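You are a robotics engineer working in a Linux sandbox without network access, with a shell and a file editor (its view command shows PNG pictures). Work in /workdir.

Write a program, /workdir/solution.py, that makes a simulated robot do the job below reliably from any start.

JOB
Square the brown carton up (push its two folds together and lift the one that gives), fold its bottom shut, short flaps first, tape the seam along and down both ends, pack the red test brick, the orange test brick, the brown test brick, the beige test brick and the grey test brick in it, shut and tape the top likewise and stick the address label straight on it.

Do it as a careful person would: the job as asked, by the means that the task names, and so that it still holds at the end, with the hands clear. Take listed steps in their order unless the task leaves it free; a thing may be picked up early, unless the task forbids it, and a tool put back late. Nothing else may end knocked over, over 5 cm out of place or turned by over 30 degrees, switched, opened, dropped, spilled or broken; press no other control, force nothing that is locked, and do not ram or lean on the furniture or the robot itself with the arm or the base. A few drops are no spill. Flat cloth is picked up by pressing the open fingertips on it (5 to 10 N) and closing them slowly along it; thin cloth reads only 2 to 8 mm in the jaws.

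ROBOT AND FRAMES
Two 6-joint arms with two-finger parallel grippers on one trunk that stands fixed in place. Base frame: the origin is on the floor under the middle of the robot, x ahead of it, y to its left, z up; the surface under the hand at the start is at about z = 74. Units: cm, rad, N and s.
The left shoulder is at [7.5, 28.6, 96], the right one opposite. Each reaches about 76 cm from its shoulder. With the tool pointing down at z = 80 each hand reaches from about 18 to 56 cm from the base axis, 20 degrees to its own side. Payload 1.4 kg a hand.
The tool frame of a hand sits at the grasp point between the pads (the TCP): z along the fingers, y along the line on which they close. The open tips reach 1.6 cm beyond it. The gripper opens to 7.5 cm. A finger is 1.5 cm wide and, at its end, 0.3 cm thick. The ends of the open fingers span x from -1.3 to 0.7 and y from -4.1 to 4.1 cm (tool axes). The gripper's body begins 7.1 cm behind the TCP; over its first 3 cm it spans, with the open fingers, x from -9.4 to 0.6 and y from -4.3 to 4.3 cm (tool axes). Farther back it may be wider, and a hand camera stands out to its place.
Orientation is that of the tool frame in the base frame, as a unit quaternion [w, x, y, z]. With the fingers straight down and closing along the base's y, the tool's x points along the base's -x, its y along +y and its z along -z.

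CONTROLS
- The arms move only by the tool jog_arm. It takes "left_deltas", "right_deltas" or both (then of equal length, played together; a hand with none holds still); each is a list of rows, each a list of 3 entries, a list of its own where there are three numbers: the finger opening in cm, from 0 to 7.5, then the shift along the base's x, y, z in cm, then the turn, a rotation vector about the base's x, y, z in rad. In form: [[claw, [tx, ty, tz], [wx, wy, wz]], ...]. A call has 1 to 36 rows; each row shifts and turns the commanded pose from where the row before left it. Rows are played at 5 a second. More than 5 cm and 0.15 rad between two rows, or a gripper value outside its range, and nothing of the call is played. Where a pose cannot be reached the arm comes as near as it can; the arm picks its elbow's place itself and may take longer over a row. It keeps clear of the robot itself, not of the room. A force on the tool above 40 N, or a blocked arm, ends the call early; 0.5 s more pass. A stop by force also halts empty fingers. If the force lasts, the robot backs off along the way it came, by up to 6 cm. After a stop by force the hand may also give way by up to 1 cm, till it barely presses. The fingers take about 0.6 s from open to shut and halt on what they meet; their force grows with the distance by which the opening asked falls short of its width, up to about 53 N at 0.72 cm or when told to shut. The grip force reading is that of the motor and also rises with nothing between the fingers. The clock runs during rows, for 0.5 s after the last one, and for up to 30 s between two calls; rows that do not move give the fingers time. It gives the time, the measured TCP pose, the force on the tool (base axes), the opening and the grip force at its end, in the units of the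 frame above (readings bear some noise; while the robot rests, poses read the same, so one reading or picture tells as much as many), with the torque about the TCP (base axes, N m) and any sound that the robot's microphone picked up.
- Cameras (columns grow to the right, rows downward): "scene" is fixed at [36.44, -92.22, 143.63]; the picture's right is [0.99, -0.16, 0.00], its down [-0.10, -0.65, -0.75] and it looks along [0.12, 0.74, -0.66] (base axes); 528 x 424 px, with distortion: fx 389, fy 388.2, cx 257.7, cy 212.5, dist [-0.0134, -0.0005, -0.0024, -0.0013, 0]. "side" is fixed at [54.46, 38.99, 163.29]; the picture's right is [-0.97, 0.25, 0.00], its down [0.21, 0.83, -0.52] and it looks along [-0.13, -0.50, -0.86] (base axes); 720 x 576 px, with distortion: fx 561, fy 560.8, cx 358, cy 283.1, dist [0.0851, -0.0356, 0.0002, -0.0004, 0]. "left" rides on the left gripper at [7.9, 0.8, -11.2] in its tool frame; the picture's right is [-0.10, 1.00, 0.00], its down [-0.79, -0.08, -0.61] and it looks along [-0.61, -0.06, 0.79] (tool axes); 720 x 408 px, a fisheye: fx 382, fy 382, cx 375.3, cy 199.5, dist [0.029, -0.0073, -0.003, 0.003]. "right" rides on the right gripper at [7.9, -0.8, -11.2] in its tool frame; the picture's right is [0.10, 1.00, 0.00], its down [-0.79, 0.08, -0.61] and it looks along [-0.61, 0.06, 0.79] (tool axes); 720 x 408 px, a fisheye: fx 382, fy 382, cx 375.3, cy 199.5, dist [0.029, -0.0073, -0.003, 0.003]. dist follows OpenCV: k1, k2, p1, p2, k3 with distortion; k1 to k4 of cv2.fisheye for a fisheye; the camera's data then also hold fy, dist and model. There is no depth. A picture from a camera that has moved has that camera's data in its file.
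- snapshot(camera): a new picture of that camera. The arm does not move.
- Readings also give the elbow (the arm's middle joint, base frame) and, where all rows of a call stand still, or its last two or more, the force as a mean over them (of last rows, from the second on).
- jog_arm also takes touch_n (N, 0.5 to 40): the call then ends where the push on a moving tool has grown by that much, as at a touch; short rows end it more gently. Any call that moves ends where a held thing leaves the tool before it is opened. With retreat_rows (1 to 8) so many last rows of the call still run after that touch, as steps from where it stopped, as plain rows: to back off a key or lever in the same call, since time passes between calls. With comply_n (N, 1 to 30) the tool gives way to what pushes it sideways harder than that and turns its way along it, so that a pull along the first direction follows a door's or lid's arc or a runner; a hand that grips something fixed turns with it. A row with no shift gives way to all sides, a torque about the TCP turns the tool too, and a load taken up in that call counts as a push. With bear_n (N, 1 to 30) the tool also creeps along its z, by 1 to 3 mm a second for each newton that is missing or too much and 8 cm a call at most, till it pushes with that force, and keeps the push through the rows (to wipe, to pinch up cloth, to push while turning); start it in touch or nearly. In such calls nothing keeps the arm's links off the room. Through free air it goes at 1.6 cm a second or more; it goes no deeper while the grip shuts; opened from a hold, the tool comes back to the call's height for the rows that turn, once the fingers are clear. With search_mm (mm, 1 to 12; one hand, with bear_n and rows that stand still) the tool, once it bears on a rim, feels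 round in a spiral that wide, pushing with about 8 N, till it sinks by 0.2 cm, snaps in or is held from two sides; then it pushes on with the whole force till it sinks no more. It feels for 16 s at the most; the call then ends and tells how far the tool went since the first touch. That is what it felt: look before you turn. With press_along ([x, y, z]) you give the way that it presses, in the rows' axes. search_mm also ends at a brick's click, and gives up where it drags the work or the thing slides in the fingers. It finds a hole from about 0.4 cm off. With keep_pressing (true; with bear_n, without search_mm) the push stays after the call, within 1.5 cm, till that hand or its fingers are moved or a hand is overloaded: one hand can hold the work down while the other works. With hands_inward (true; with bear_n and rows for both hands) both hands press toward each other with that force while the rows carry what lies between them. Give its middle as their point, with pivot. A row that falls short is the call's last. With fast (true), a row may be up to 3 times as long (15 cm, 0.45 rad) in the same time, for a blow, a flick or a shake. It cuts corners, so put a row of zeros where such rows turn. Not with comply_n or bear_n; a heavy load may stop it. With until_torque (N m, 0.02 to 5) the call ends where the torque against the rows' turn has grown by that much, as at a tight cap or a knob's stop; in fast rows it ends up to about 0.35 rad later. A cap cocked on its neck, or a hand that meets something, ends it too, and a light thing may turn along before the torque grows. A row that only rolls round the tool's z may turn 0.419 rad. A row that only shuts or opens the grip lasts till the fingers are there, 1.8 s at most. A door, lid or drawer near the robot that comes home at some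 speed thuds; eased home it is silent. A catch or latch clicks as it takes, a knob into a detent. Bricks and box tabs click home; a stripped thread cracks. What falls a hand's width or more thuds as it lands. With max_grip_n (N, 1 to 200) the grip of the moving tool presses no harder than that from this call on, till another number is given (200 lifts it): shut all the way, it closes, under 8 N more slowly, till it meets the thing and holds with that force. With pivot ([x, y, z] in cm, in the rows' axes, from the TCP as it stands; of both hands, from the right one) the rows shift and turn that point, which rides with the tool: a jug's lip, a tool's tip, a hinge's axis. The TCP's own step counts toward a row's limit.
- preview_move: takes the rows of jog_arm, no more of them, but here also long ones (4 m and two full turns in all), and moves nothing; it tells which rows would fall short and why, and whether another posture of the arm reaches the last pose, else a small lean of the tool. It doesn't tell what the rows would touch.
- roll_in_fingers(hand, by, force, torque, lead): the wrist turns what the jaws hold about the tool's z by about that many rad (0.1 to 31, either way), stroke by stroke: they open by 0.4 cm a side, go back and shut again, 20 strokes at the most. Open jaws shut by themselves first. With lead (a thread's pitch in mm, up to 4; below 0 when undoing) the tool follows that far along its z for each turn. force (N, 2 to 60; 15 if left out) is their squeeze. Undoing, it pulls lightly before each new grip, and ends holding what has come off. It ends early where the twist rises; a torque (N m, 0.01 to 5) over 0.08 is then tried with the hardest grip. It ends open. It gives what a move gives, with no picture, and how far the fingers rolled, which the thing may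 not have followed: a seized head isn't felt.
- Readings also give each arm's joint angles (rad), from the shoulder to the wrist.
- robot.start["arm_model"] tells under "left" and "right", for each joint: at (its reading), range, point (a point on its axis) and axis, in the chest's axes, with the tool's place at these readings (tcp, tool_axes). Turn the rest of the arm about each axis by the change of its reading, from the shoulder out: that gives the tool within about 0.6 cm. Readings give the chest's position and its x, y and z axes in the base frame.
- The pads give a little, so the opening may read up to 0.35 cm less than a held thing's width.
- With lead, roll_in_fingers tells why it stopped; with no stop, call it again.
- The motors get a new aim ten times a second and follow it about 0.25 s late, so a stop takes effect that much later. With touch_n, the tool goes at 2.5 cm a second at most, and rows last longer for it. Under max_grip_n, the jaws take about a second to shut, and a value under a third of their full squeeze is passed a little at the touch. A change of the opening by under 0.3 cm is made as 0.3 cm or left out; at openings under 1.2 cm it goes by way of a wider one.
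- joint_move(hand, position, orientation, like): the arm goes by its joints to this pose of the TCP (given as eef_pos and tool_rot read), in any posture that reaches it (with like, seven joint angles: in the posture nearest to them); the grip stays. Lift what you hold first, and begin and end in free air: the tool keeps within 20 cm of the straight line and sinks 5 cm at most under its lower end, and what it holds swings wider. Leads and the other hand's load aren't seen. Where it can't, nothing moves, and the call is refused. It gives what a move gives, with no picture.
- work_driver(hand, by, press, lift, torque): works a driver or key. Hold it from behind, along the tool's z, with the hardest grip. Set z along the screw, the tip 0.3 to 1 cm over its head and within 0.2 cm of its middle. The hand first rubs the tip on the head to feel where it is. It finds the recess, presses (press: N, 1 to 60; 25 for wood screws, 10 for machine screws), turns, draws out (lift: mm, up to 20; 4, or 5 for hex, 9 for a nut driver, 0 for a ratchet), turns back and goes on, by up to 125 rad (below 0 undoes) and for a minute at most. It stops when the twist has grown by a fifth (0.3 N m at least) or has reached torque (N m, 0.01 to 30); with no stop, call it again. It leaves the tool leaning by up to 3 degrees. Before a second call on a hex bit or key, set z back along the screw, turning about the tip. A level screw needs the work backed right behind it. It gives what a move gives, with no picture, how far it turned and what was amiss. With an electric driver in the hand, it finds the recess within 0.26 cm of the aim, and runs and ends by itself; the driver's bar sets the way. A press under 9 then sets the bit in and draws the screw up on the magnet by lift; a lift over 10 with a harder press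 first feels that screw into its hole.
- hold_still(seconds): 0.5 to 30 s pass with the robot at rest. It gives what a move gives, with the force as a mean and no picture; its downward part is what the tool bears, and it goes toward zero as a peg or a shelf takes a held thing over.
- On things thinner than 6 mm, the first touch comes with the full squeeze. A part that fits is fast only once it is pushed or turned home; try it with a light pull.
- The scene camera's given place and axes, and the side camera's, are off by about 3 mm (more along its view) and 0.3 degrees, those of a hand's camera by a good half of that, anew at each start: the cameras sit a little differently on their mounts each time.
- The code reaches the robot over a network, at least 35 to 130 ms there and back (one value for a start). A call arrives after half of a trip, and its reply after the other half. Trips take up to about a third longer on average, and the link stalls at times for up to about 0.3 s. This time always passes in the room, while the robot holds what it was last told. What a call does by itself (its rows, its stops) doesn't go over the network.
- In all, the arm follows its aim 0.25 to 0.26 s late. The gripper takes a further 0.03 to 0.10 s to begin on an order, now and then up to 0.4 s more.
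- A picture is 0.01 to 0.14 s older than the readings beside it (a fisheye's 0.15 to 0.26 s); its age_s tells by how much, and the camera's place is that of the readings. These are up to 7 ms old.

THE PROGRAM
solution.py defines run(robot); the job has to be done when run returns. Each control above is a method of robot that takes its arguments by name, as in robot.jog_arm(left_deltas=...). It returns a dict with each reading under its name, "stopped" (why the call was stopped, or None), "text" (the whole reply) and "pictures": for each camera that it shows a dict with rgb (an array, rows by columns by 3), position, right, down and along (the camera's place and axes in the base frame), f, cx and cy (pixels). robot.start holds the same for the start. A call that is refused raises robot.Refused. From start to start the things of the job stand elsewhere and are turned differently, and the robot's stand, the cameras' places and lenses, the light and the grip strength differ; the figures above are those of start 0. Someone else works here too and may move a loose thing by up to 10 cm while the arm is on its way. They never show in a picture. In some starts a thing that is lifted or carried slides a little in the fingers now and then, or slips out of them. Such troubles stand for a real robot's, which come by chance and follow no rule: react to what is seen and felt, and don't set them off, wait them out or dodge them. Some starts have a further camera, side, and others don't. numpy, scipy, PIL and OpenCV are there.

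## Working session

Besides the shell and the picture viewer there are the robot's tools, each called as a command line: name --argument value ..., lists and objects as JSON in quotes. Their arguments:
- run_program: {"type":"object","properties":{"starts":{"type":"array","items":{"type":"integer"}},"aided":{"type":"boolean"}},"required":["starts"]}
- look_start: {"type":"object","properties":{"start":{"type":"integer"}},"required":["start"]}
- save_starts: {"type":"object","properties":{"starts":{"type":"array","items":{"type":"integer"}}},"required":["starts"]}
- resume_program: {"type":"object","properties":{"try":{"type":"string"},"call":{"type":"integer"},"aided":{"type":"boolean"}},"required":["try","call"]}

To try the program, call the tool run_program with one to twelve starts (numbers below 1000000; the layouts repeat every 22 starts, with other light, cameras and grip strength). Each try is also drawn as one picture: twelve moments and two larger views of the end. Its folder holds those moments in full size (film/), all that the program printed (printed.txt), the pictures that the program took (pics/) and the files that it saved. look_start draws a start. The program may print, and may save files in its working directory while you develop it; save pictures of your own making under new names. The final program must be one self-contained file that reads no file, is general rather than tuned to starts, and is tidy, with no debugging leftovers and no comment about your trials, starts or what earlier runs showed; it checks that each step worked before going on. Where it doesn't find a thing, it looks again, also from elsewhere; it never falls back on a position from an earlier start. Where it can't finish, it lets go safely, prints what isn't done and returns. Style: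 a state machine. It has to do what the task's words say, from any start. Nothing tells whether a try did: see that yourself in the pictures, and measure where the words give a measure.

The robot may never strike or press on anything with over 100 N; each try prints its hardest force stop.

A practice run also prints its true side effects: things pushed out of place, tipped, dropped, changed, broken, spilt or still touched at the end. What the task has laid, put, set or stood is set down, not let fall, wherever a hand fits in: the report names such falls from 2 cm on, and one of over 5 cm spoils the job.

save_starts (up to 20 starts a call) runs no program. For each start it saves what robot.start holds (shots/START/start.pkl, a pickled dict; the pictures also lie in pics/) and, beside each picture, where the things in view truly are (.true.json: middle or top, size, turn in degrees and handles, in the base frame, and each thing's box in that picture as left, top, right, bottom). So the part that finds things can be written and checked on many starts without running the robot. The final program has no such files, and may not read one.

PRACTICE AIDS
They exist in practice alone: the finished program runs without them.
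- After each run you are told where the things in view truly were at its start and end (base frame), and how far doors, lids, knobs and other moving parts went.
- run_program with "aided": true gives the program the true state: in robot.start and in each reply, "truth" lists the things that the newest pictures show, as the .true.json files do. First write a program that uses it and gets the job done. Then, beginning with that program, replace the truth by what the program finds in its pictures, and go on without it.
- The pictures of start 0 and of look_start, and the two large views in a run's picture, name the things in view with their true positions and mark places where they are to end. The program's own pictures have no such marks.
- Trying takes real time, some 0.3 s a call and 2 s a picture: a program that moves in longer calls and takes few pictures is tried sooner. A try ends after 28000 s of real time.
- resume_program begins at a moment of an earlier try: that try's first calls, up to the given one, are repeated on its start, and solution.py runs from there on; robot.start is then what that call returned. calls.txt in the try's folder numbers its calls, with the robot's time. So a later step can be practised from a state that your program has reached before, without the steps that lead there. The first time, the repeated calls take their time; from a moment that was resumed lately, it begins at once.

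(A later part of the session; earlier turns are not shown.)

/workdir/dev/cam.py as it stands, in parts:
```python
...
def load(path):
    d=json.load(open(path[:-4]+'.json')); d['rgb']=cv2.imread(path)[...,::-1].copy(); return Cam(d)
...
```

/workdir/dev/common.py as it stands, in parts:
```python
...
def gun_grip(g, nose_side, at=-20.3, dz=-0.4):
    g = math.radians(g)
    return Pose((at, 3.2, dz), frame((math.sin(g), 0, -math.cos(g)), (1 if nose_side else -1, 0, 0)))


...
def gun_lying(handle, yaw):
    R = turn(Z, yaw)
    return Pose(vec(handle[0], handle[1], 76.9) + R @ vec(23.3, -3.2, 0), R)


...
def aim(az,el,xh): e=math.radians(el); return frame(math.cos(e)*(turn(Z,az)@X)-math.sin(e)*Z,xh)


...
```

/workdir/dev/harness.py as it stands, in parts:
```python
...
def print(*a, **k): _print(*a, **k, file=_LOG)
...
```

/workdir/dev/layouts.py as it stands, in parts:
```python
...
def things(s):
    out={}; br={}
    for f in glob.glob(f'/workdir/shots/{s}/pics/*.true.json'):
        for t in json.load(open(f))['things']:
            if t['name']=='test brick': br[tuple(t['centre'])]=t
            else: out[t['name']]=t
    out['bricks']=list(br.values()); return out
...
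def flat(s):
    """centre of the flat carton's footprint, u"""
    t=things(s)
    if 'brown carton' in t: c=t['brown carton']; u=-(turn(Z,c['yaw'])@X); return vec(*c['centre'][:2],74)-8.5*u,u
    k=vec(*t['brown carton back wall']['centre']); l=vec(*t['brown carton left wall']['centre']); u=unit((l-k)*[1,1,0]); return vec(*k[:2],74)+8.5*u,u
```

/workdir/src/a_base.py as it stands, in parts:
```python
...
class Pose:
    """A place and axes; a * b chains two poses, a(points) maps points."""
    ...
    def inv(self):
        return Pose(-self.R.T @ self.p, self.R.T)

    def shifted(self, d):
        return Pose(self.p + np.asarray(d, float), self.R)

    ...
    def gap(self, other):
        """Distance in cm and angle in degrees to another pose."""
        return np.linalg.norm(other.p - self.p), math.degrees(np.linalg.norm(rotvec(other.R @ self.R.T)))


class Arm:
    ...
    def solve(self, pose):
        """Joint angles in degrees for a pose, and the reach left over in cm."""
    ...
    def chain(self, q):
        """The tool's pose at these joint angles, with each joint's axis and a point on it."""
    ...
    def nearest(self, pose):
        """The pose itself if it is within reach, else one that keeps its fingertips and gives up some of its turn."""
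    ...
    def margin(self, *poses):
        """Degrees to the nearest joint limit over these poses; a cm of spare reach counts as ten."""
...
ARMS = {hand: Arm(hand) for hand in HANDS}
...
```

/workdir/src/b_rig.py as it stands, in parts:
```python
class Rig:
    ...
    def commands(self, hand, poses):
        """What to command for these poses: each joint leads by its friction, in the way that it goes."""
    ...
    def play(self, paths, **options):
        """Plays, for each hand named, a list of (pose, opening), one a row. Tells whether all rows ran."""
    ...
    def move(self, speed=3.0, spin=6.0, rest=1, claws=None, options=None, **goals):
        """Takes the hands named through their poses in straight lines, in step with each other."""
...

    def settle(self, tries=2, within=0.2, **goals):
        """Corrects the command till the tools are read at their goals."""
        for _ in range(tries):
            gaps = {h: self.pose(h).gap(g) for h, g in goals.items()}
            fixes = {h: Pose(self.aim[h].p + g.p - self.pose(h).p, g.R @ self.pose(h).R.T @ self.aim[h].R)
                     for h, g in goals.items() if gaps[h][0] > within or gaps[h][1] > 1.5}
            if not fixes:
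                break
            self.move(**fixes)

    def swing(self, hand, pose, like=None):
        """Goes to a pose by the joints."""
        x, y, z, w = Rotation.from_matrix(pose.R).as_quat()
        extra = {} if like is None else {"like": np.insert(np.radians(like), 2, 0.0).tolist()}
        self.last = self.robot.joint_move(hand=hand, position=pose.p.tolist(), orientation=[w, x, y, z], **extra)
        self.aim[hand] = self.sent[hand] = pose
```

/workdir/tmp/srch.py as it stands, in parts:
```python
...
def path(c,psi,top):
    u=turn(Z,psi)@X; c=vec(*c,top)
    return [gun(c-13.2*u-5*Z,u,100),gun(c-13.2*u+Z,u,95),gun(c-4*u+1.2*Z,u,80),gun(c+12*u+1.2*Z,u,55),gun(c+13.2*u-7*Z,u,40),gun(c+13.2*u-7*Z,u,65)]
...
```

```bash
cd /workdir; cat runs/049_start4/log.txt | cut -c1-220
```

```text
#71 t168 jog l p[ 39.  -20.2  95.1] F[ 6. -8.  6.] w4.00 stops so far: 2, the hardest at 40 N
#72 t170 jog l p[ 38.8 -19.5  94.8] F[-1.  2.  8.] w4.00 stops so far: 2, the hardest at 40 N
   TRUE bear kbf 90; kw 91; fbf 90; lbf 90; ltf 0; lw 89; rbf 90; rw 89; carton [33.2, -28.8, 87.6] yaw -72.0 tilt 90
#73 t171 jog l p[ 38.8 -19.5  94.8] F[-0. -0. 11.] w4.00 stops so far: 2, the hardest at 40 N
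   TRUE bear kbf 90; kw 91; fbf 90; lbf 90; ltf 0; lw 89; rbf 90; rw 89; carton [33.2, -28.8, 87.6] yaw -72.0 tilt 90
#74 t174 jog r p[ 32.1 -41.  105. ] F[-2.  3. -4.] w0.00 stops so far: 2, the hardest at 40 N
#75 t175 jog r p[ 33.4 -48.4 102.2] F[-2.  4. -2.] w0.00 stops so far: 2, the hardest at 40 N
#76 t178 jog r p[ 42.9 -57.   81.8] F[ 0. -1.  2.] w5.47 stops so far: 2, the hardest at 40 N
#77 t179 jog r p[ 42.2 -56.1  81.2] F[ 4. -4. -2.] w5.47 stops so far: 2, the hardest at 40 N
#78 t180 jog r p[ 42.8 -56.5  83.6] F[ 5. -3. -1.] w5.47 stops so far: 2, the hardest at 40 N
#79 t182 jog r p[ 42.9 -56.6  77.8] F[ 0. -0.  2.] w5.47 stops so far: 2, the hardest at 40 N
#80 t182 jog r p[ 42.4 -56.3  76.3] F[-2.  2.  2.] w5.47 stops so far: 2, the hardest at 40 N
#81 t184 jog r p[ 42.4 -56.4  76.5] F[-1.  0.  0.] w5.47 stops so far: 2, the hardest at 40 N
#82 t185 jog r p[ 42.4 -56.5  76.5] F[-3.  3.  0.] w2.22 stops so far: 2, the hardest at 40 N
#83 t187 jog r p[ 40.9 -55.8  79. ] F[ 1. -1. -8.] w2.18 stops so far: 2, the hardest at 40 N
#84 t189 jog r p[ 38.6 -64.5  78.6] F[-6.  9. -3.] w2.18 stops so far: 2, the hardest at 40 N
#85 t191 jog r p[ 39.8 -64.5  76.4] F[ 1. -1.  4.] w2.18 stops so far: 2, the hardest at 40 N
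#86 t192 jog r p[ 39.6 -64.3  76.4] F[ 7. -4.  2.] w2.18 stops so far: 2, the hardest at 40 N
#87 t193 jog r p[ 39.  -64.   76.4] F[ 5. -5.  0.] w2.18 stops so far: 2, the hardest at 40 N
#88 t195 jog r p[ 39.2 -64.1  76.5] F[ 0.  0. -0.] w5.48 right hand out of reach, approached as far as the arm can: row 1 (row 1: the arm can't take that pose from this posture; short by 0.0 cm and 0.087 rad) // stops so
#89 t197 jog r p[ 37.6 -62.3  84.8] F[-0.  1. -2.] w5.48 stops so far: 2, the hardest at 40 N
   TRUE staged kbf 90; kw 91; fbf 90; lbf 90; ltf 0; lw 89; rbf 90; carton [32.6, -29.0, 87.6] yaw -72.0 tilt 90; pe gun [42.0, -57.2, 76.9] yaw 46.0 tilt 0
#91 t202 jog r p[ 42.3 -64.8  84.6] F[-11.  10.  -3.] w5.48 right hand out of reach, approached as far as the arm can: row 23 (row 23: joint 4 at its end (1 is at the shoulder); short by 0.3 cm and 0.07 rad) // stops so 
#92 t203 jog r p[ 41.6 -64.   83.2] F[ 6. -5. -3.] w5.48 right hand out of reach, approached as far as the arm can: row 2 (row 2: joint 4 at its end (1 is at the shoulder); short by 0.1 cm and 0.105 rad) // stops so far:
#93 t204 jog r p[ 41.1 -63.9  84. ] F[-8.  9. -4.] w5.48 right hand out of reach, approached as far as the arm can: row 2 (row 2: joint 4 at its end (1 is at the shoulder); short by 0.1 cm and 0.052 rad) // stops so far:
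#94 t206 jog r p[ 39.7 -63.1  79.9] F[ 3. -2. 14.] w5.46 stops so far: 2, the hardest at 40 N
#95 t210 jog r p[ 41.6 -63.8  79.8] F[-3. -4. 19.] w5.46 stops so far: 2, the hardest at 40 N
#96 t212 jog r p[ 41.6 -63.5  78.7] F[-8. -1. 28.] w5.45 stops so far: 2, the hardest at 40 N
#97 t213 jog r p[ 40.7 -61.9  78.8] F[-7. -1. 29.] w0.00 stops so far: 2, the hardest at 40 N
#98 t215 jog r p[ 40.8 -61.8  79.7] F[ 4. -7. 10.] w0.00 stops so far: 2, the hardest at 40 N
   TRUE box kbf 90; kw 91; fbf 90; lbf 90; ltf 0; lw 89; rbf 90; carton [32.6, -29.0, 87.6] yaw -72.0 tilt 90; pe gun [45.3, -54.1, 77.3] yaw 41.0 tilt 6
[ 40.8 -26.2  92.7] 18.0
#101 t218 jog r p[ 37.2 -59.2  88.9] F[-1. -0. -2.] w0.00 stops so far: 2, the hardest at 40 N
#102 t222 jog r p[ 43.5 -53.6 104.6] F[ 5. -4.  3.] w0.00 stops so far: 2, the hardest at 40 N
#103 t226 jog r p[ 48.9 -47.9 117.2] F[-2.  3. -3.] w0.00 stops so far: 2, the hardest at 40 N
   TRUE upright kbf 90; ktf 1; kw 91; fbf 90; lbf 90; ltf 0; lw 89; rbf 90; carton [32.6, -29.0, 87.6] yaw -72.0 tilt 90
```

```bash
cd /workdir; python3 - <<'E'
from PIL import Image
ims=[Image.open('runs/049_start4/'+f).convert('RGB') for f in ('film/08_184s.png','film/09_204s.png','film/10_216s.png','film/11_226s.png')]
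print([i.size for i in ims])
w,h=ims[0].size
S=Image.new('RGB',(2*w,2*h))
for k,i in enumerate(ims): S.paste(i,((k%2)*w,(k//2)*h))
S.save('tmp/s.png')
E
```

```text
[(640, 400), (640, 400), (640, 400), (640, 400)]
```

View /workdir/tmp/s.png

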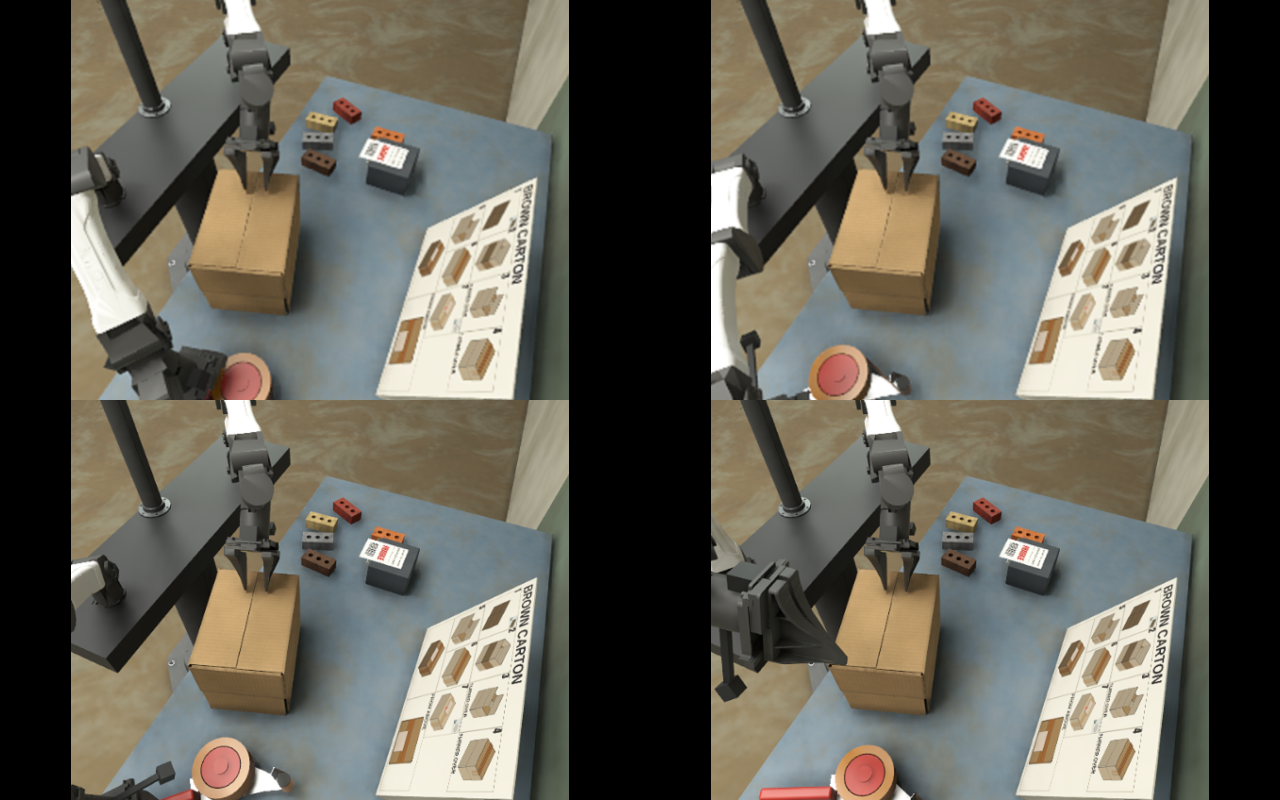

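```bash
cd /workdir; cat dev/lib.py; cat > tmp/a.py <<'E'
import sys; sys.path.insert(0,'dev')
from lib import *
import pickle
m,saved=pickle.load(open('runs/049_start4/ckpt.pkl','rb'))
for n in range(84,99):
    if n not in saved: continue
    st=pickle.loads(saved[n]); L=st['last']
    if 'right_joint angles' not in L: continue
    q=np.degrees(np.delete(L['right_joint angles'],2))
    print(n,'read',q.round(1),'sent',ARMS['right'].solve(Pose(*st['sent']['right']))[0].round(1),'aim',ARMS['right'].solve(Pose(*st['aim']['right']))[0].round(1))
for j in m['arm_model']['right']['joints'] if 'joints' in m['arm_model']['right'] else [m['arm_model']['right']]: print(j)
E
python3 tmp/a.py; sed -n 88,93p runs/049_start4/calls.txt; grep -n "out of reach" runs/04*/log.txt | cut -c1-330 | tail -20
```

```text
import sys,pickle,glob,json
sys.path.insert(0,'/workdir/dev')
for _f in sorted(glob.glob('/workdir/src/*.py')): exec(open(_f).read())
np.set_printoptions(precision=2, suppress=True, linewidth=200)
def scatter(x,y,c=None,title='',size=(300,400)):
    H,W=size; im=np.full((H,W,3),255,np.uint8); x=np.array(x); y=np.array(y)
    x0,x1,y0,y1=min(x.min(),0),max(x.max(),0),min(y.min(),0),max(y.max(),0)
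    f=lambda a,b:(int(15+(a-x0)/(x1-x0+1e-9)*(W-30)),int(H-15-(b-y0)/(y1-y0+1e-9)*(H-40)))
    cv2.line(im,f(x0,0),f(x1,0),(180,180,180)); cv2.line(im,f(0,y0),f(0,y1),(180,180,180))
    for i in range(len(x)): cv2.circle(im,f(x[i],y[i]),2,(0,0,220) if c is not None and c[i] else (200,0,0),-1)
    cv2.putText(im,'%s x %.1f..%.1f y %.1f..%.1f'%(title,x0,x1,y0,y1),(4,14),0,.45,(0,0,0)); cv2.rectangle(im,(0,0),(W-1,H-1),(0,0,0)); return im
84 read [-46.9  55.7  65.9  60.5  74.3 -97.3] sent [-47.8  54.8  63.9  64.4  70.4 -98.4] aim [-47.5  53.8  65.1  63.9  70.2 -98. ]
85 read [-47.   57.9  67.   55.5  71.4 -97.8] sent [-47.8  58.   67.5  57.3  70.4 -98.4] aim [-47.5  56.9  67.9  57.9  70.2 -98. ]
86 read [-47.1  57.4  67.9  55.3  71.2 -97.9] sent [-48.4  56.9  68.4  59.7  68.9 -98.8] aim [-48.2  56.5  68.9  59.8  69.  -98.4]
87 read [-47.6  57.2  68.3  56.6  70.7 -98.2] sent [-48.9  56.6  68.7  62.1  67.5 -99. ] aim [-48.7  56.4  69.1  61.8  68.  -98.5]
88 read [-47.4  57.1  68.3  56.2  70.8 -98.3] sent [-48.9  56.6  68.7  62.1  67.5 -99. ] aim [-48.7  56.4  69.1  61.8  68.  -98.5]
89 read [-47.4  44.9  71.   65.8  70.9 -98.2] sent [-48.9  49.6  58.1  78.3  67.5 -99. ] aim [-48.7  50.3  59.3  77.7  68.  -98.5]
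90 read [-47.4  44.9  71.   65.8  70.9 -98.2] sent [-48.9  49.6  58.1  78.3  67.5 -99. ] aim [-48.7  50.3  59.3  77.7  68.  -98.5]
91 read [-42.   70.9  23.1  79.3  93.1  -8.5] sent [-43.6  63.7  36.6  79.6  89.6  -3.3] aim [-43.9  62.7  37.8  79.   89.1  -3.7]
92 read [-42.7  72.2  23.8  80.5  91.9  -3.8] sent [-45.8  64.5  35.2  81.6  86.5   6.1] aim [-45.5  63.5  36.3  81.1  87.    5.7]
93 read [-44.3  70.5  25.3  81.   90.    3.1] sent [-47.5  62.3  36.6  81.8  84.5  15.6] aim [-47.2  63.   37.1  81.8  85.   15.2]
94 read [-44.4  69.4  37.7  73.6  91.1   3.2] sent [-47.5  67.4  50.6  63.8  84.5  15.6] aim [-47.2  66.4  51.1  64.4  85.   15.2]
95 read [-56.6  55.9  72.3  46.8  64.3  79.5] sent [-55.1  52.8  89.7  32.6  72.5  95.7] aim [-54.8  53.6  90.2  33.2  73.   95.3]
96 read [-54.5  58.9  66.2  53.6  71.3  81.8] sent [-51.6  59.1  85.2  41.   84.1  96.6] aim [-51.8  58.   86.3  40.4  83.6  96.2]
97 read [-54.2  59.   66.2  57.9  71.   80.7] sent [-51.6  59.1  85.2  41.   84.1  96.6] aim [-51.8  58.   86.3  40.4  83.6  96.2]
98 read [-52.4  55.6  68.3  57.1  76.3  81.1] sent [-51.6  49.1  84.8  49.4  84.1  96.6] aim [-51.8  49.9  86.   48.8  83.6  96.2]
{'at': [0.76061, 0.27192, 0.0, 1.50831, 1.34757, 1.57411, 0.75608], 'range': [[-2.58309, 3.01942], [-1.53589, 2.05949], [0.0, 0.0], [0.03491, 3.05433], [-1.53589, 1.53589], [0.03491, 3.10669], [-2.05949, 2.05949]], 'point': [[6.0, -30.0, -4.09], [7.45, -28.62, 0.0], [7.45, -28.62, 0.0], [12.58, -23.73, 25.43], [30.85, -6.35, 26.21], [33.78, -3.56, 18.86], [30.97, -6.26, 15.28]], 'axis': [[0.0, 0.0, 1.0], [-0.6894, 0.7244, 0.0], [0.0, 0.0, 0.0], [-0.6894, 0.7244, 0.0], [-0.6894, 0.7244, 0.0], [-0.7243, -0.6893, -0.0139], [0.0123, 0.0072, -0.9999]], 'slides': [False, False, False, False, False, False, False], 'tcp':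 [26.73, -6.18, 2.12], 'tool_axes': [[-0.9999, -0.0045, -0.0123], [-0.0046, 1.0, 0.0071], [0.0123, 0.0072, -0.9999]]}
88 195.2 s jog_arm
89 196.7 s jog_arm
90 196.8 s snapshot
91 202.1 s jog_arm
92 203.2 s jog_arm
93 204.2 s jog_arm
runs/046_start4/log.txt:21:#51 t115 jog r p[ 38.7 -22.9 100. ] F[ 2.  1. -1.] w0.00 right hand out of reach, approached as far as the arm can: row 4 (row 4: the arm would meet the other arm; short by 0.7 cm and 0.0 rad) // stops so far: 2, the hardest at 40 N
runs/046_start4/log.txt:25:#54 t130 jog r p[ 38.3 -20.9  96.7] F[ 0. -2. -0.] w0.00 right hand out of reach, approached as far as the arm can: row 8 (row 8: the arm would meet the other arm; short by 0.9 cm and 0.035 rad) // stops so far: 2, the hardest at 40 N
runs/049_start4/log.txt:20:#88 t195 jog r p[ 39.2 -64.1  76.5] F[ 0.  0. -0.] w5.48 right hand out of reach, approached as far as the arm can: row 1 (row 1: the arm can't take that pose from this posture; short by 0.0 cm and 0.087 rad) // stops so far: 2, the hardest at 40 N
runs/049_start4/log.txt:23:#91 t202 jog r p[ 42.3 -64.8  84.6] F[-11.  10.  -3.] w5.48 right hand out of reach, approached as far as the arm can: row 23 (row 23: joint 4 at its end (1 is at the shoulder); short by 0.3 cm and 0.07 rad) // stops so far: 2, the hardest at 40 N
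runs/049_start4/log.txt:24:#92 t203 jog r p[ 41.6 -64.   83.2] F[ 6. -5. -3.] w5.48 right hand out of reach, approached as far as the arm can: row 2 (row 2: joint 4 at its end (1 is at the shoulder); short by 0.1 cm and 0.105 rad) // stops so far: 2, the hardest at 40 N
runs/049_start4/log.txt:25:#93 t204 jog r p[ 41.1 -63.9  84. ] F[-8.  9. -4.] w5.48 right hand out of reach, approached as far as the arm can: row 2 (row 2: joint 4 at its end (1 is at the shoulder); short by 0.1 cm and 0.052 rad) // stops so far: 2, the hardest at 40 N
```

```bash
cd /workdir; cat dev/layouts.py; cat > tmp/b.py <<'E'
import json,glob,numpy as np
for s in range(22):
    th={}
    for f in sorted(glob.glob(f'shots/{s}/pics/*.true.json')):
        d=json.load(open(f)); d=d['things'] if isinstance(d,dict) else d
        for t in d: th[t['name']]=t
    g=th.get('red tape gun'); c=th.get('brown carton')
    cams=[f.split('_')[-1].split('.')[0] for f in sorted(glob.glob(f'shots/{s}/pics/*.png'))]
    print(s,'side' in cams,'gun',g and (g.get('handles'),g['yaw']),'carton',c and (c['centre'],c['yaw'],c['size']))
E
python3 tmp/b.py
```

```text
exec(open('/workdir/dev/lib.py').read())
from cam import *
def things(s):
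    out={}; br={}
    for f in glob.glob(f'/workdir/shots/{s}/pics/*.true.json'):
        for t in json.load(open(f))['things']:
            if t['name']=='test brick': br[tuple(t['centre'])]=t
            else: out[t['name']]=t
    out['bricks']=list(br.values()); return out
def rect(c,yaw,l,w):
    R=turn(Z,yaw)[:2,:2]; return np.array(c[:2])+np.array([[l,w],[l,-w],[-l,-w],[-l,w]])/2@R.T
def flat(s):
    """centre of the flat carton's footprint, u"""
    t=things(s)
    if 'brown carton' in t: c=t['brown carton']; u=-(turn(Z,c['yaw'])@X); return vec(*c['centre'][:2],74)-8.5*u,u
    k=vec(*t['brown carton back wall']['centre']); l=vec(*t['brown carton left wall']['centre']); u=unit((l-k)*[1,1,0]); return vec(*k[:2],74)+8.5*u,u
0 True gun None carton ([46.6, -28.2, 74.2], -61.0, [24.0, 10.1, 0.4])
1 True gun None carton ([52.0, -6.5, 74.2], -90.0, [24.0, 10.1, 0.4])
2 True gun None carton ([39.5, -18.5, 74.2], -87.0, [24.0, 10.1, 0.4])
3 True gun None carton ([50.9, -19.1, 74.2], -85.0, [24.0, 10.1, 0.4])
4 True gun None carton ([47.0, -11.5, 74.2], -90.0, [24.0, 10.1, 0.4])
5 True gun None carton None
6 True gun None carton ([52.3, -22.7, 74.2], -92.0, [24.0, 10.1, 0.4])
7 True gun None carton ([50.1, -11.3, 74.2], -84.0, [24.0, 10.1, 0.4])
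8 True gun None carton ([47.0, -11.5, 74.2], -90.0, [24.0, 10.1, 0.4])
9 True gun None carton ([50.5, -13.4, 74.2], -92.0, [24.0, 10.1, 0.4])
10 True gun None carton None
11 True gun None carton ([47.4, -17.1, 74.2], -80.0, [24.0, 10.1, 0.4])
12 True gun None carton ([38.6, -24.0, 74.2], -88.0, [24.0, 10.1, 0.4])
13 True gun None carton ([51.4, -15.5, 74.2], -92.0, [24.0, 10.1, 0.4])
14 True gun None carton ([48.3, -12.7, 74.2], -76.0, [24.0, 10.1, 0.4])
15 True gun None carton ([36.6, -17.4, 74.2], -85.0, [24.0, 10.1, 0.4])
16 True gun None carton ([45.1, -23.4, 74.2], -77.0, [24.0, 10.1, 0.4])
17 True gun None carton ([48.4, -13.6, 74.2], -71.0, [24.0, 10.1, 0.4])
18 True gun None carton ([46.7, -13.8, 74.2], -94.0, [24.0, 10.1, 0.4])
19 True gun None carton ([52.3, -23.2, 74.2], -95.0, [24.0, 10.1, 0.4])
20 True gun None carton ([38.9, -8.3, 74.2], -68.0, [24.0, 10.1, 0.4])
21 True gun None carton ([44.0, -8.7, 74.2], -74.0, [24.0, 10.1, 0.4])
```

```bash
cd /workdir; cat > tmp/b.py <<'E'
exec(open('/workdir/dev/layouts.py').read())
import os
for s in range(22):
    t=things(s); g=[v for k,v in t.items() if 'gun' in k]
    cams=[os.path.basename(f).split('_')[-1].split('.')[0] for f in sorted(glob.glob(f'/workdir/shots/{s}/pics/*.png'))]
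    c,u=flat(s)
    sc=json.load(open(glob.glob(f'/workdir/shots/{s}/pics/*scene.json')[0]))
    print(s,'side' in cams,'scene',np.round(sc['position']),'flat',c[:2].round(),'az %.0f'%math.degrees(math.atan2(u[1],u[0])),'gun',[(x['name'],np.round(x.get('handles',[[0]])[0]),x['yaw']) for x in g])
print(things(4).keys()); print([v for k,v in things(4).items() if 'gun' in k])
E
python3 tmp/b.py; cat exps/e12.py exps/e38.py
```

```text
0 True scene [ 36. -92. 144.] flat [ 51. -36.] az 119 gun []
1 True scene [ 32. -55. 162.] flat [ 52. -15.] az 90 gun []
2 True scene [  4. -75. 140.] flat [ 40. -27.] az 93 gun []
3 True scene [ 33. -87. 144.] flat [ 52. -28.] az 95 gun []
4 True scene [ 71. -64. 157.] flat [ 47. -20.] az 90 gun []
5 True scene [ 14. -83. 146.] flat [ 52. -35.] az 90 gun []
6 True scene [ 25.  58. 167.] flat [ 52. -31.] az 88 gun []
7 True scene [ -8. -94. 152.] flat [ 51. -20.] az 96 gun []
8 True scene [ 27. -61. 159.] flat [ 47. -20.] az 90 gun []
9 True scene [ 29. -78. 139.] flat [ 50. -22.] az 88 gun []
10 True scene [  6. -73. 139.] flat [ 52. -20.] az 90 gun []
11 True scene [ 38. -66. 162.] flat [ 49. -25.] az 100 gun []
12 True scene [ 13. -93. 143.] flat [ 39. -32.] az 92 gun []
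13 True scene [ 37. -53. 173.] flat [ 51. -24.] az 88 gun []
14 True scene [ 46.  78. 146.] flat [ 50. -21.] az 104 gun []
15 True scene [ 17. -65. 158.] flat [ 37. -26.] az 95 gun []
16 True scene [ 79. -61. 157.] flat [ 47. -32.] az 103 gun []
17 True scene [ 40. -81. 146.] flat [ 51. -22.] az 109 gun []
18 True scene [ 42. -82. 136.] flat [ 46. -22.] az 86 gun []
19 True scene [ 46. -84. 153.] flat [ 52. -32.] az 85 gun []
20 True scene [ 36. -61. 163.] flat [ 42. -16.] az 112 gun []
21 True scene [ 37. -69. 153.] flat [ 46. -17.] az 106 gun []
dict_keys(['brown carton', 'brown carton inside', 'address label', 'brown carton left bottom flap', 'brown carton front bottom flap', 'brown carton left wall', 'brown carton back bottom flap', 'brown carton right bottom flap', 'brown carton left top flap', 'brown carton back wall', 'label feeder', 'bricks'])
[]
def experiment(spy, rig):
    t=T(spy,'brown carton')[0]; u=-(turn(Z,t['yaw'])@X); v=np.cross(u,Z); c=vec(*t['centre'][:2],74.35)
    A=c+12*u; C=c-12*u
    L,Rr=ARMS['left'],ARMS['right']
    RR=frame(0.25*u+0.3*v-Z,-v); RR=frame(RR[:,2],np.cross(unit(u+0.25*Z),RR[:,2]))
    print(RR)
    def left(p,f,tilt=.45): return L.lean(tip(frame(-tilt*u+0.2*v-Z,-v),p),f)
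    def hook(p,f):
        P=tip(RR,p+3.75*RR[:,1]); return Rr.lean(P,f,p)
    def B(th,s=0): return C-s*u+17*(-math.cos(math.radians(th))*u+math.sin(math.radians(th))*Z)-1.2*Z
    a=A-.35*Z; b=B(0)+.85*Z; O=np.zeros(3)
    rig.move(left=[left(a+2*u+16*Z,O),left(a+1.5*u+2*Z,O)],right=[hook(b-2*u+16*Z,O),hook(b-2*u+2*Z,O)],claws={'left':0,'right':7.5})
    rig.move(left=left(a+1.5*u,-6*Z),right=hook(b-2*u,-6*Z),speed=.7,rest=2)
    report(spy,'down',['side','right'])
    rig.move(left=left(a,-5*Z-6*u),right=hook(b,-3*Z+6*u),speed=.7,rest=2)
    rig.move(left=left(a,-6*Z-14*u),right=hook(b,-1*Z+14*u),speed=.7,rest=2); report(spy,'14N')
    rig.move(left=left(a,-7*Z-24*u),right=hook(b+1.5*Z,2*Z+24*u),speed=.7,rest=2); report(spy,'24N')
    for th,f in ((12,24),(20,18),(30,10),(45,7),(60,6),(70,6)):
        rig.move(left=left(a,-6*Z-f*u),right=hook(B(th),f*u+2*Z*(th<40)),speed=1,rest=2); report(spy,'th %d'%th)
    report(spy,'open',['side'])
    rig.move(left=[left(a-s*u,-3*Z-7*u,.45+s*.05) for s in (5,10,15)],right=[hook(B(70,s),4*u) for s in (5,10,15)],speed=1,rest=2); report(spy,'shifted',['side'])
    for th,dn in ((80,6),(95,10)):
        rig.move(left=left(a-15*u,-3*Z-5*u,1.2),right=hook(B(th,15),4*u-dn*Z),speed=1,rest=2); report(spy,'th %d'%th)
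    rig.move(left=[left(a-12*u+1*Z,O,1.2),left(a-2*u+14*Z,O,1.2),left(a+10*u+22*Z,O,.6)]); report(spy,'left away',['side'])
    for th,dn in ((110,8),(125,7),(140,6),(150,6),(156,6)):
        rig.move(right=hook(B(th,15),2*u-dn*Z),speed=1,rest=2); report(spy,'th %d'%th)
    report(spy,'over',['side'])
    for th in (140,120,105,90,80):
        rig.move(right=hook(B(th,15),O),speed=1,rest=2); report(spy,'back %d'%th)
    rig.move(right=hook(B(80,15)-2*u+5*Z,O)); report(spy,'free',['side'])
    rig.move(right=rig.aim['right'],rest=30); report(spy,'6s later')
def experiment(spy, rig):
    spy.verbose=False
    B=Pose(*spy.extra['B']); R=ARMS['right']; L=ARMS['left']
    S=gun_lying((37,-66),50)
    rig.move(left=[rig.aim['left'].shifted(5*Z),Pose((36,5,102),aim(-60,30,-Z))])
    rig.move(right=[rig.aim['right'].shifted(-6*Y),(S*B).shifted([0,0,14])],spin=5)
    rig.move(right=(S*B).shifted([0,0,3]),speed=2); rig.move(right=(S*B).shifted([0,0,.3]),speed=.7,rest=2)
    rig.grip('right',5.5); rig.move(right=rig.aim['right'].shifted(16*Z))
    seen=report(spy,'gun down',['scene','side']); t=seen['brown carton inside']
    box=Pose((*t['top'][:2],74),turn(Z,wrap(t['yaw']+90,180))); print(box.p,t['yaw'])
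    def both(v,z,f,off=0,el=30):
        return dict(left=L.lean(box*tip(aim(-65,25,-Z),(v,12.5+off,z)),box.R@vec(0,-f,.6*(f>0))),right=R.lean(box*tip(aim(32,el,-Z),(v,-12.9-off,z)),box.R@vec(0,f,.6*(f>0))))
    def arc(th,pull,f=8,low=.7):
        a=math.radians(34.6+th); r=18.65-low*math.sin(math.radians(2*min(th,90)))
        return both(8.85-pull-r*math.cos(a),r*math.sin(a),f,el=np.interp(th,[0,90],[28,50]))
    b=both(-6.5,10.6,0,3); print({h:round(ARMS[h].margin(b[h],arc(45,6)[h],arc(90,6)[h])) for h in HANDS})
    rig.move(**{h:[p.shifted(12*Z),p] for h,p in b.items()},claws={'left':0,'right':0}); report(spy,'ready',['scene'])
    rig.move(**both(-6.5,10.6,0),speed=.7); rig.move(**both(-6.5,10.6,8),speed=.7,rest=2); report(spy,'squeezed',['scene'])
    for th,pull in ((10,3),(22,6),(35,6),(50,6),(65,6),(80,6),(90,6)):
        rig.move(**arc(th,pull),speed=1,rest=2); report(spy,'th %d'%th,['scene'] if th in (35,65,90) else [])
    rig.move(**arc(90,6,f=0),speed=.7); 
    rig.move(left=rig.aim['left'].shifted(5*Y+3*Z),right=rig.aim['right'].shifted(-5*Y+3*Z),speed=1.5); seen=report(spy,'lying',['scene','side']); print(seen['brown carton inside'])
```

```bash
cd /workdir; python3 - <<'E'
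s=open('src/b_rig.py').read()
a=s.index('    def settle('); b=s.index('    def swing(')
s=s[:a]+'''    def glide(self, claws=None, **goals):
        """Takes the hands named to their poses with every joint turning evenly."""
        claws = {**self.claw, **(claws or {})}
        ends = {h: [ARMS[h].solve(ARMS[h].nearest(p))[0] for p in (self.aim[h], g)] for h, g in goals.items()}
        n = max(1, *(math.ceil(np.abs(b - a).max() / 6) for a, b in ends.values()))
        steps = np.r_[np.arange(1, n + 1) / n, 1]
        return self.play({h: [(ARMS[h].chain(a + t * (b - a))[0], claws[h]) for t in steps] for h, (a, b) in ends.items()})

    def settle(self, within=0.35, **expected):
        """In free air, corrects the command till the tools are read where they are expected."""
        for _ in range(2):
            goals = {}
            for hand, pose in expected.items():
                distance, angle = self.pose(hand).gap(pose)
                if distance > within or angle > 2:
                    goals[hand] = self.aim[hand]
                    self.aim[hand] = self.pose(hand) * pose.inv() * self.aim[hand]
                    self.sent[hand] = self.commands(hand, [self.aim[hand]])[0]
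            if not goals:
                break
            self.move(**goals, speed=1.5)

'''
open('src/b_rig.py','w').write(s)
E
cat > tmp/a.py <<'E'
exec(open('/workdir/dev/lib.py').read())
exec(open('dev/common.py').read())
A=gun_grip(20,False); B=gun_grip(15,True,at=-19.3); R=ARMS['right']
for y in (-58,-62,-66,-70):
  for x in (34,37,40):
    print(x,y,[ '%d:%d/%d'%(yaw,*[R.margin(gun_lying((x,y),yaw)*g,(gun_lying((x,y),yaw)*g).shifted(7*Z)) for g in (A,B)]) for yaw in (30,40,50,60,70)])
E
python3 tmp/a.py
```

```text
34 -58 ['30:41/19', '40:35/29', '50:24/34', '60:14/30', '70:3/27']
37 -58 ['30:40/15', '40:36/26', '50:27/33', '60:17/28', '70:6/24']
40 -58 ['30:37/12', '40:33/23', '50:29/30', '60:19/25', '70:9/21']
34 -62 ['30:36/22', '40:31/33', '50:20/28', '60:10/24', '70:0/20']
37 -62 ['30:34/19', '40:30/29', '50:23/26', '60:13/22', '70:2/17']
40 -62 ['30:31/16', '40:27/26', '50:23/23', '60:15/18', '70:5/13']
34 -66 ['30:29/25', '40:25/26', '50:17/21', '60:6/16', '70:-4/12']
37 -66 ['30:26/22', '40:22/23', '50:18/18', '60:9/12', '70:-1/7']
40 -66 ['30:22/19', '40:18/19', '50:14/13', '60:9/6', '70:1/-7']
34 -70 ['30:21/22', '40:17/16', '50:12/10', '60:3/3', '70:-7/-8']
37 -70 ['30:16/19', '40:12/12', '50:7/2', '60:3/-6', '70:-4/-16']
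40 -70 ['30:0/9', '40:-2/-1', '50:-4/-12', '60:-7/-22', '70:-11/-32']
```

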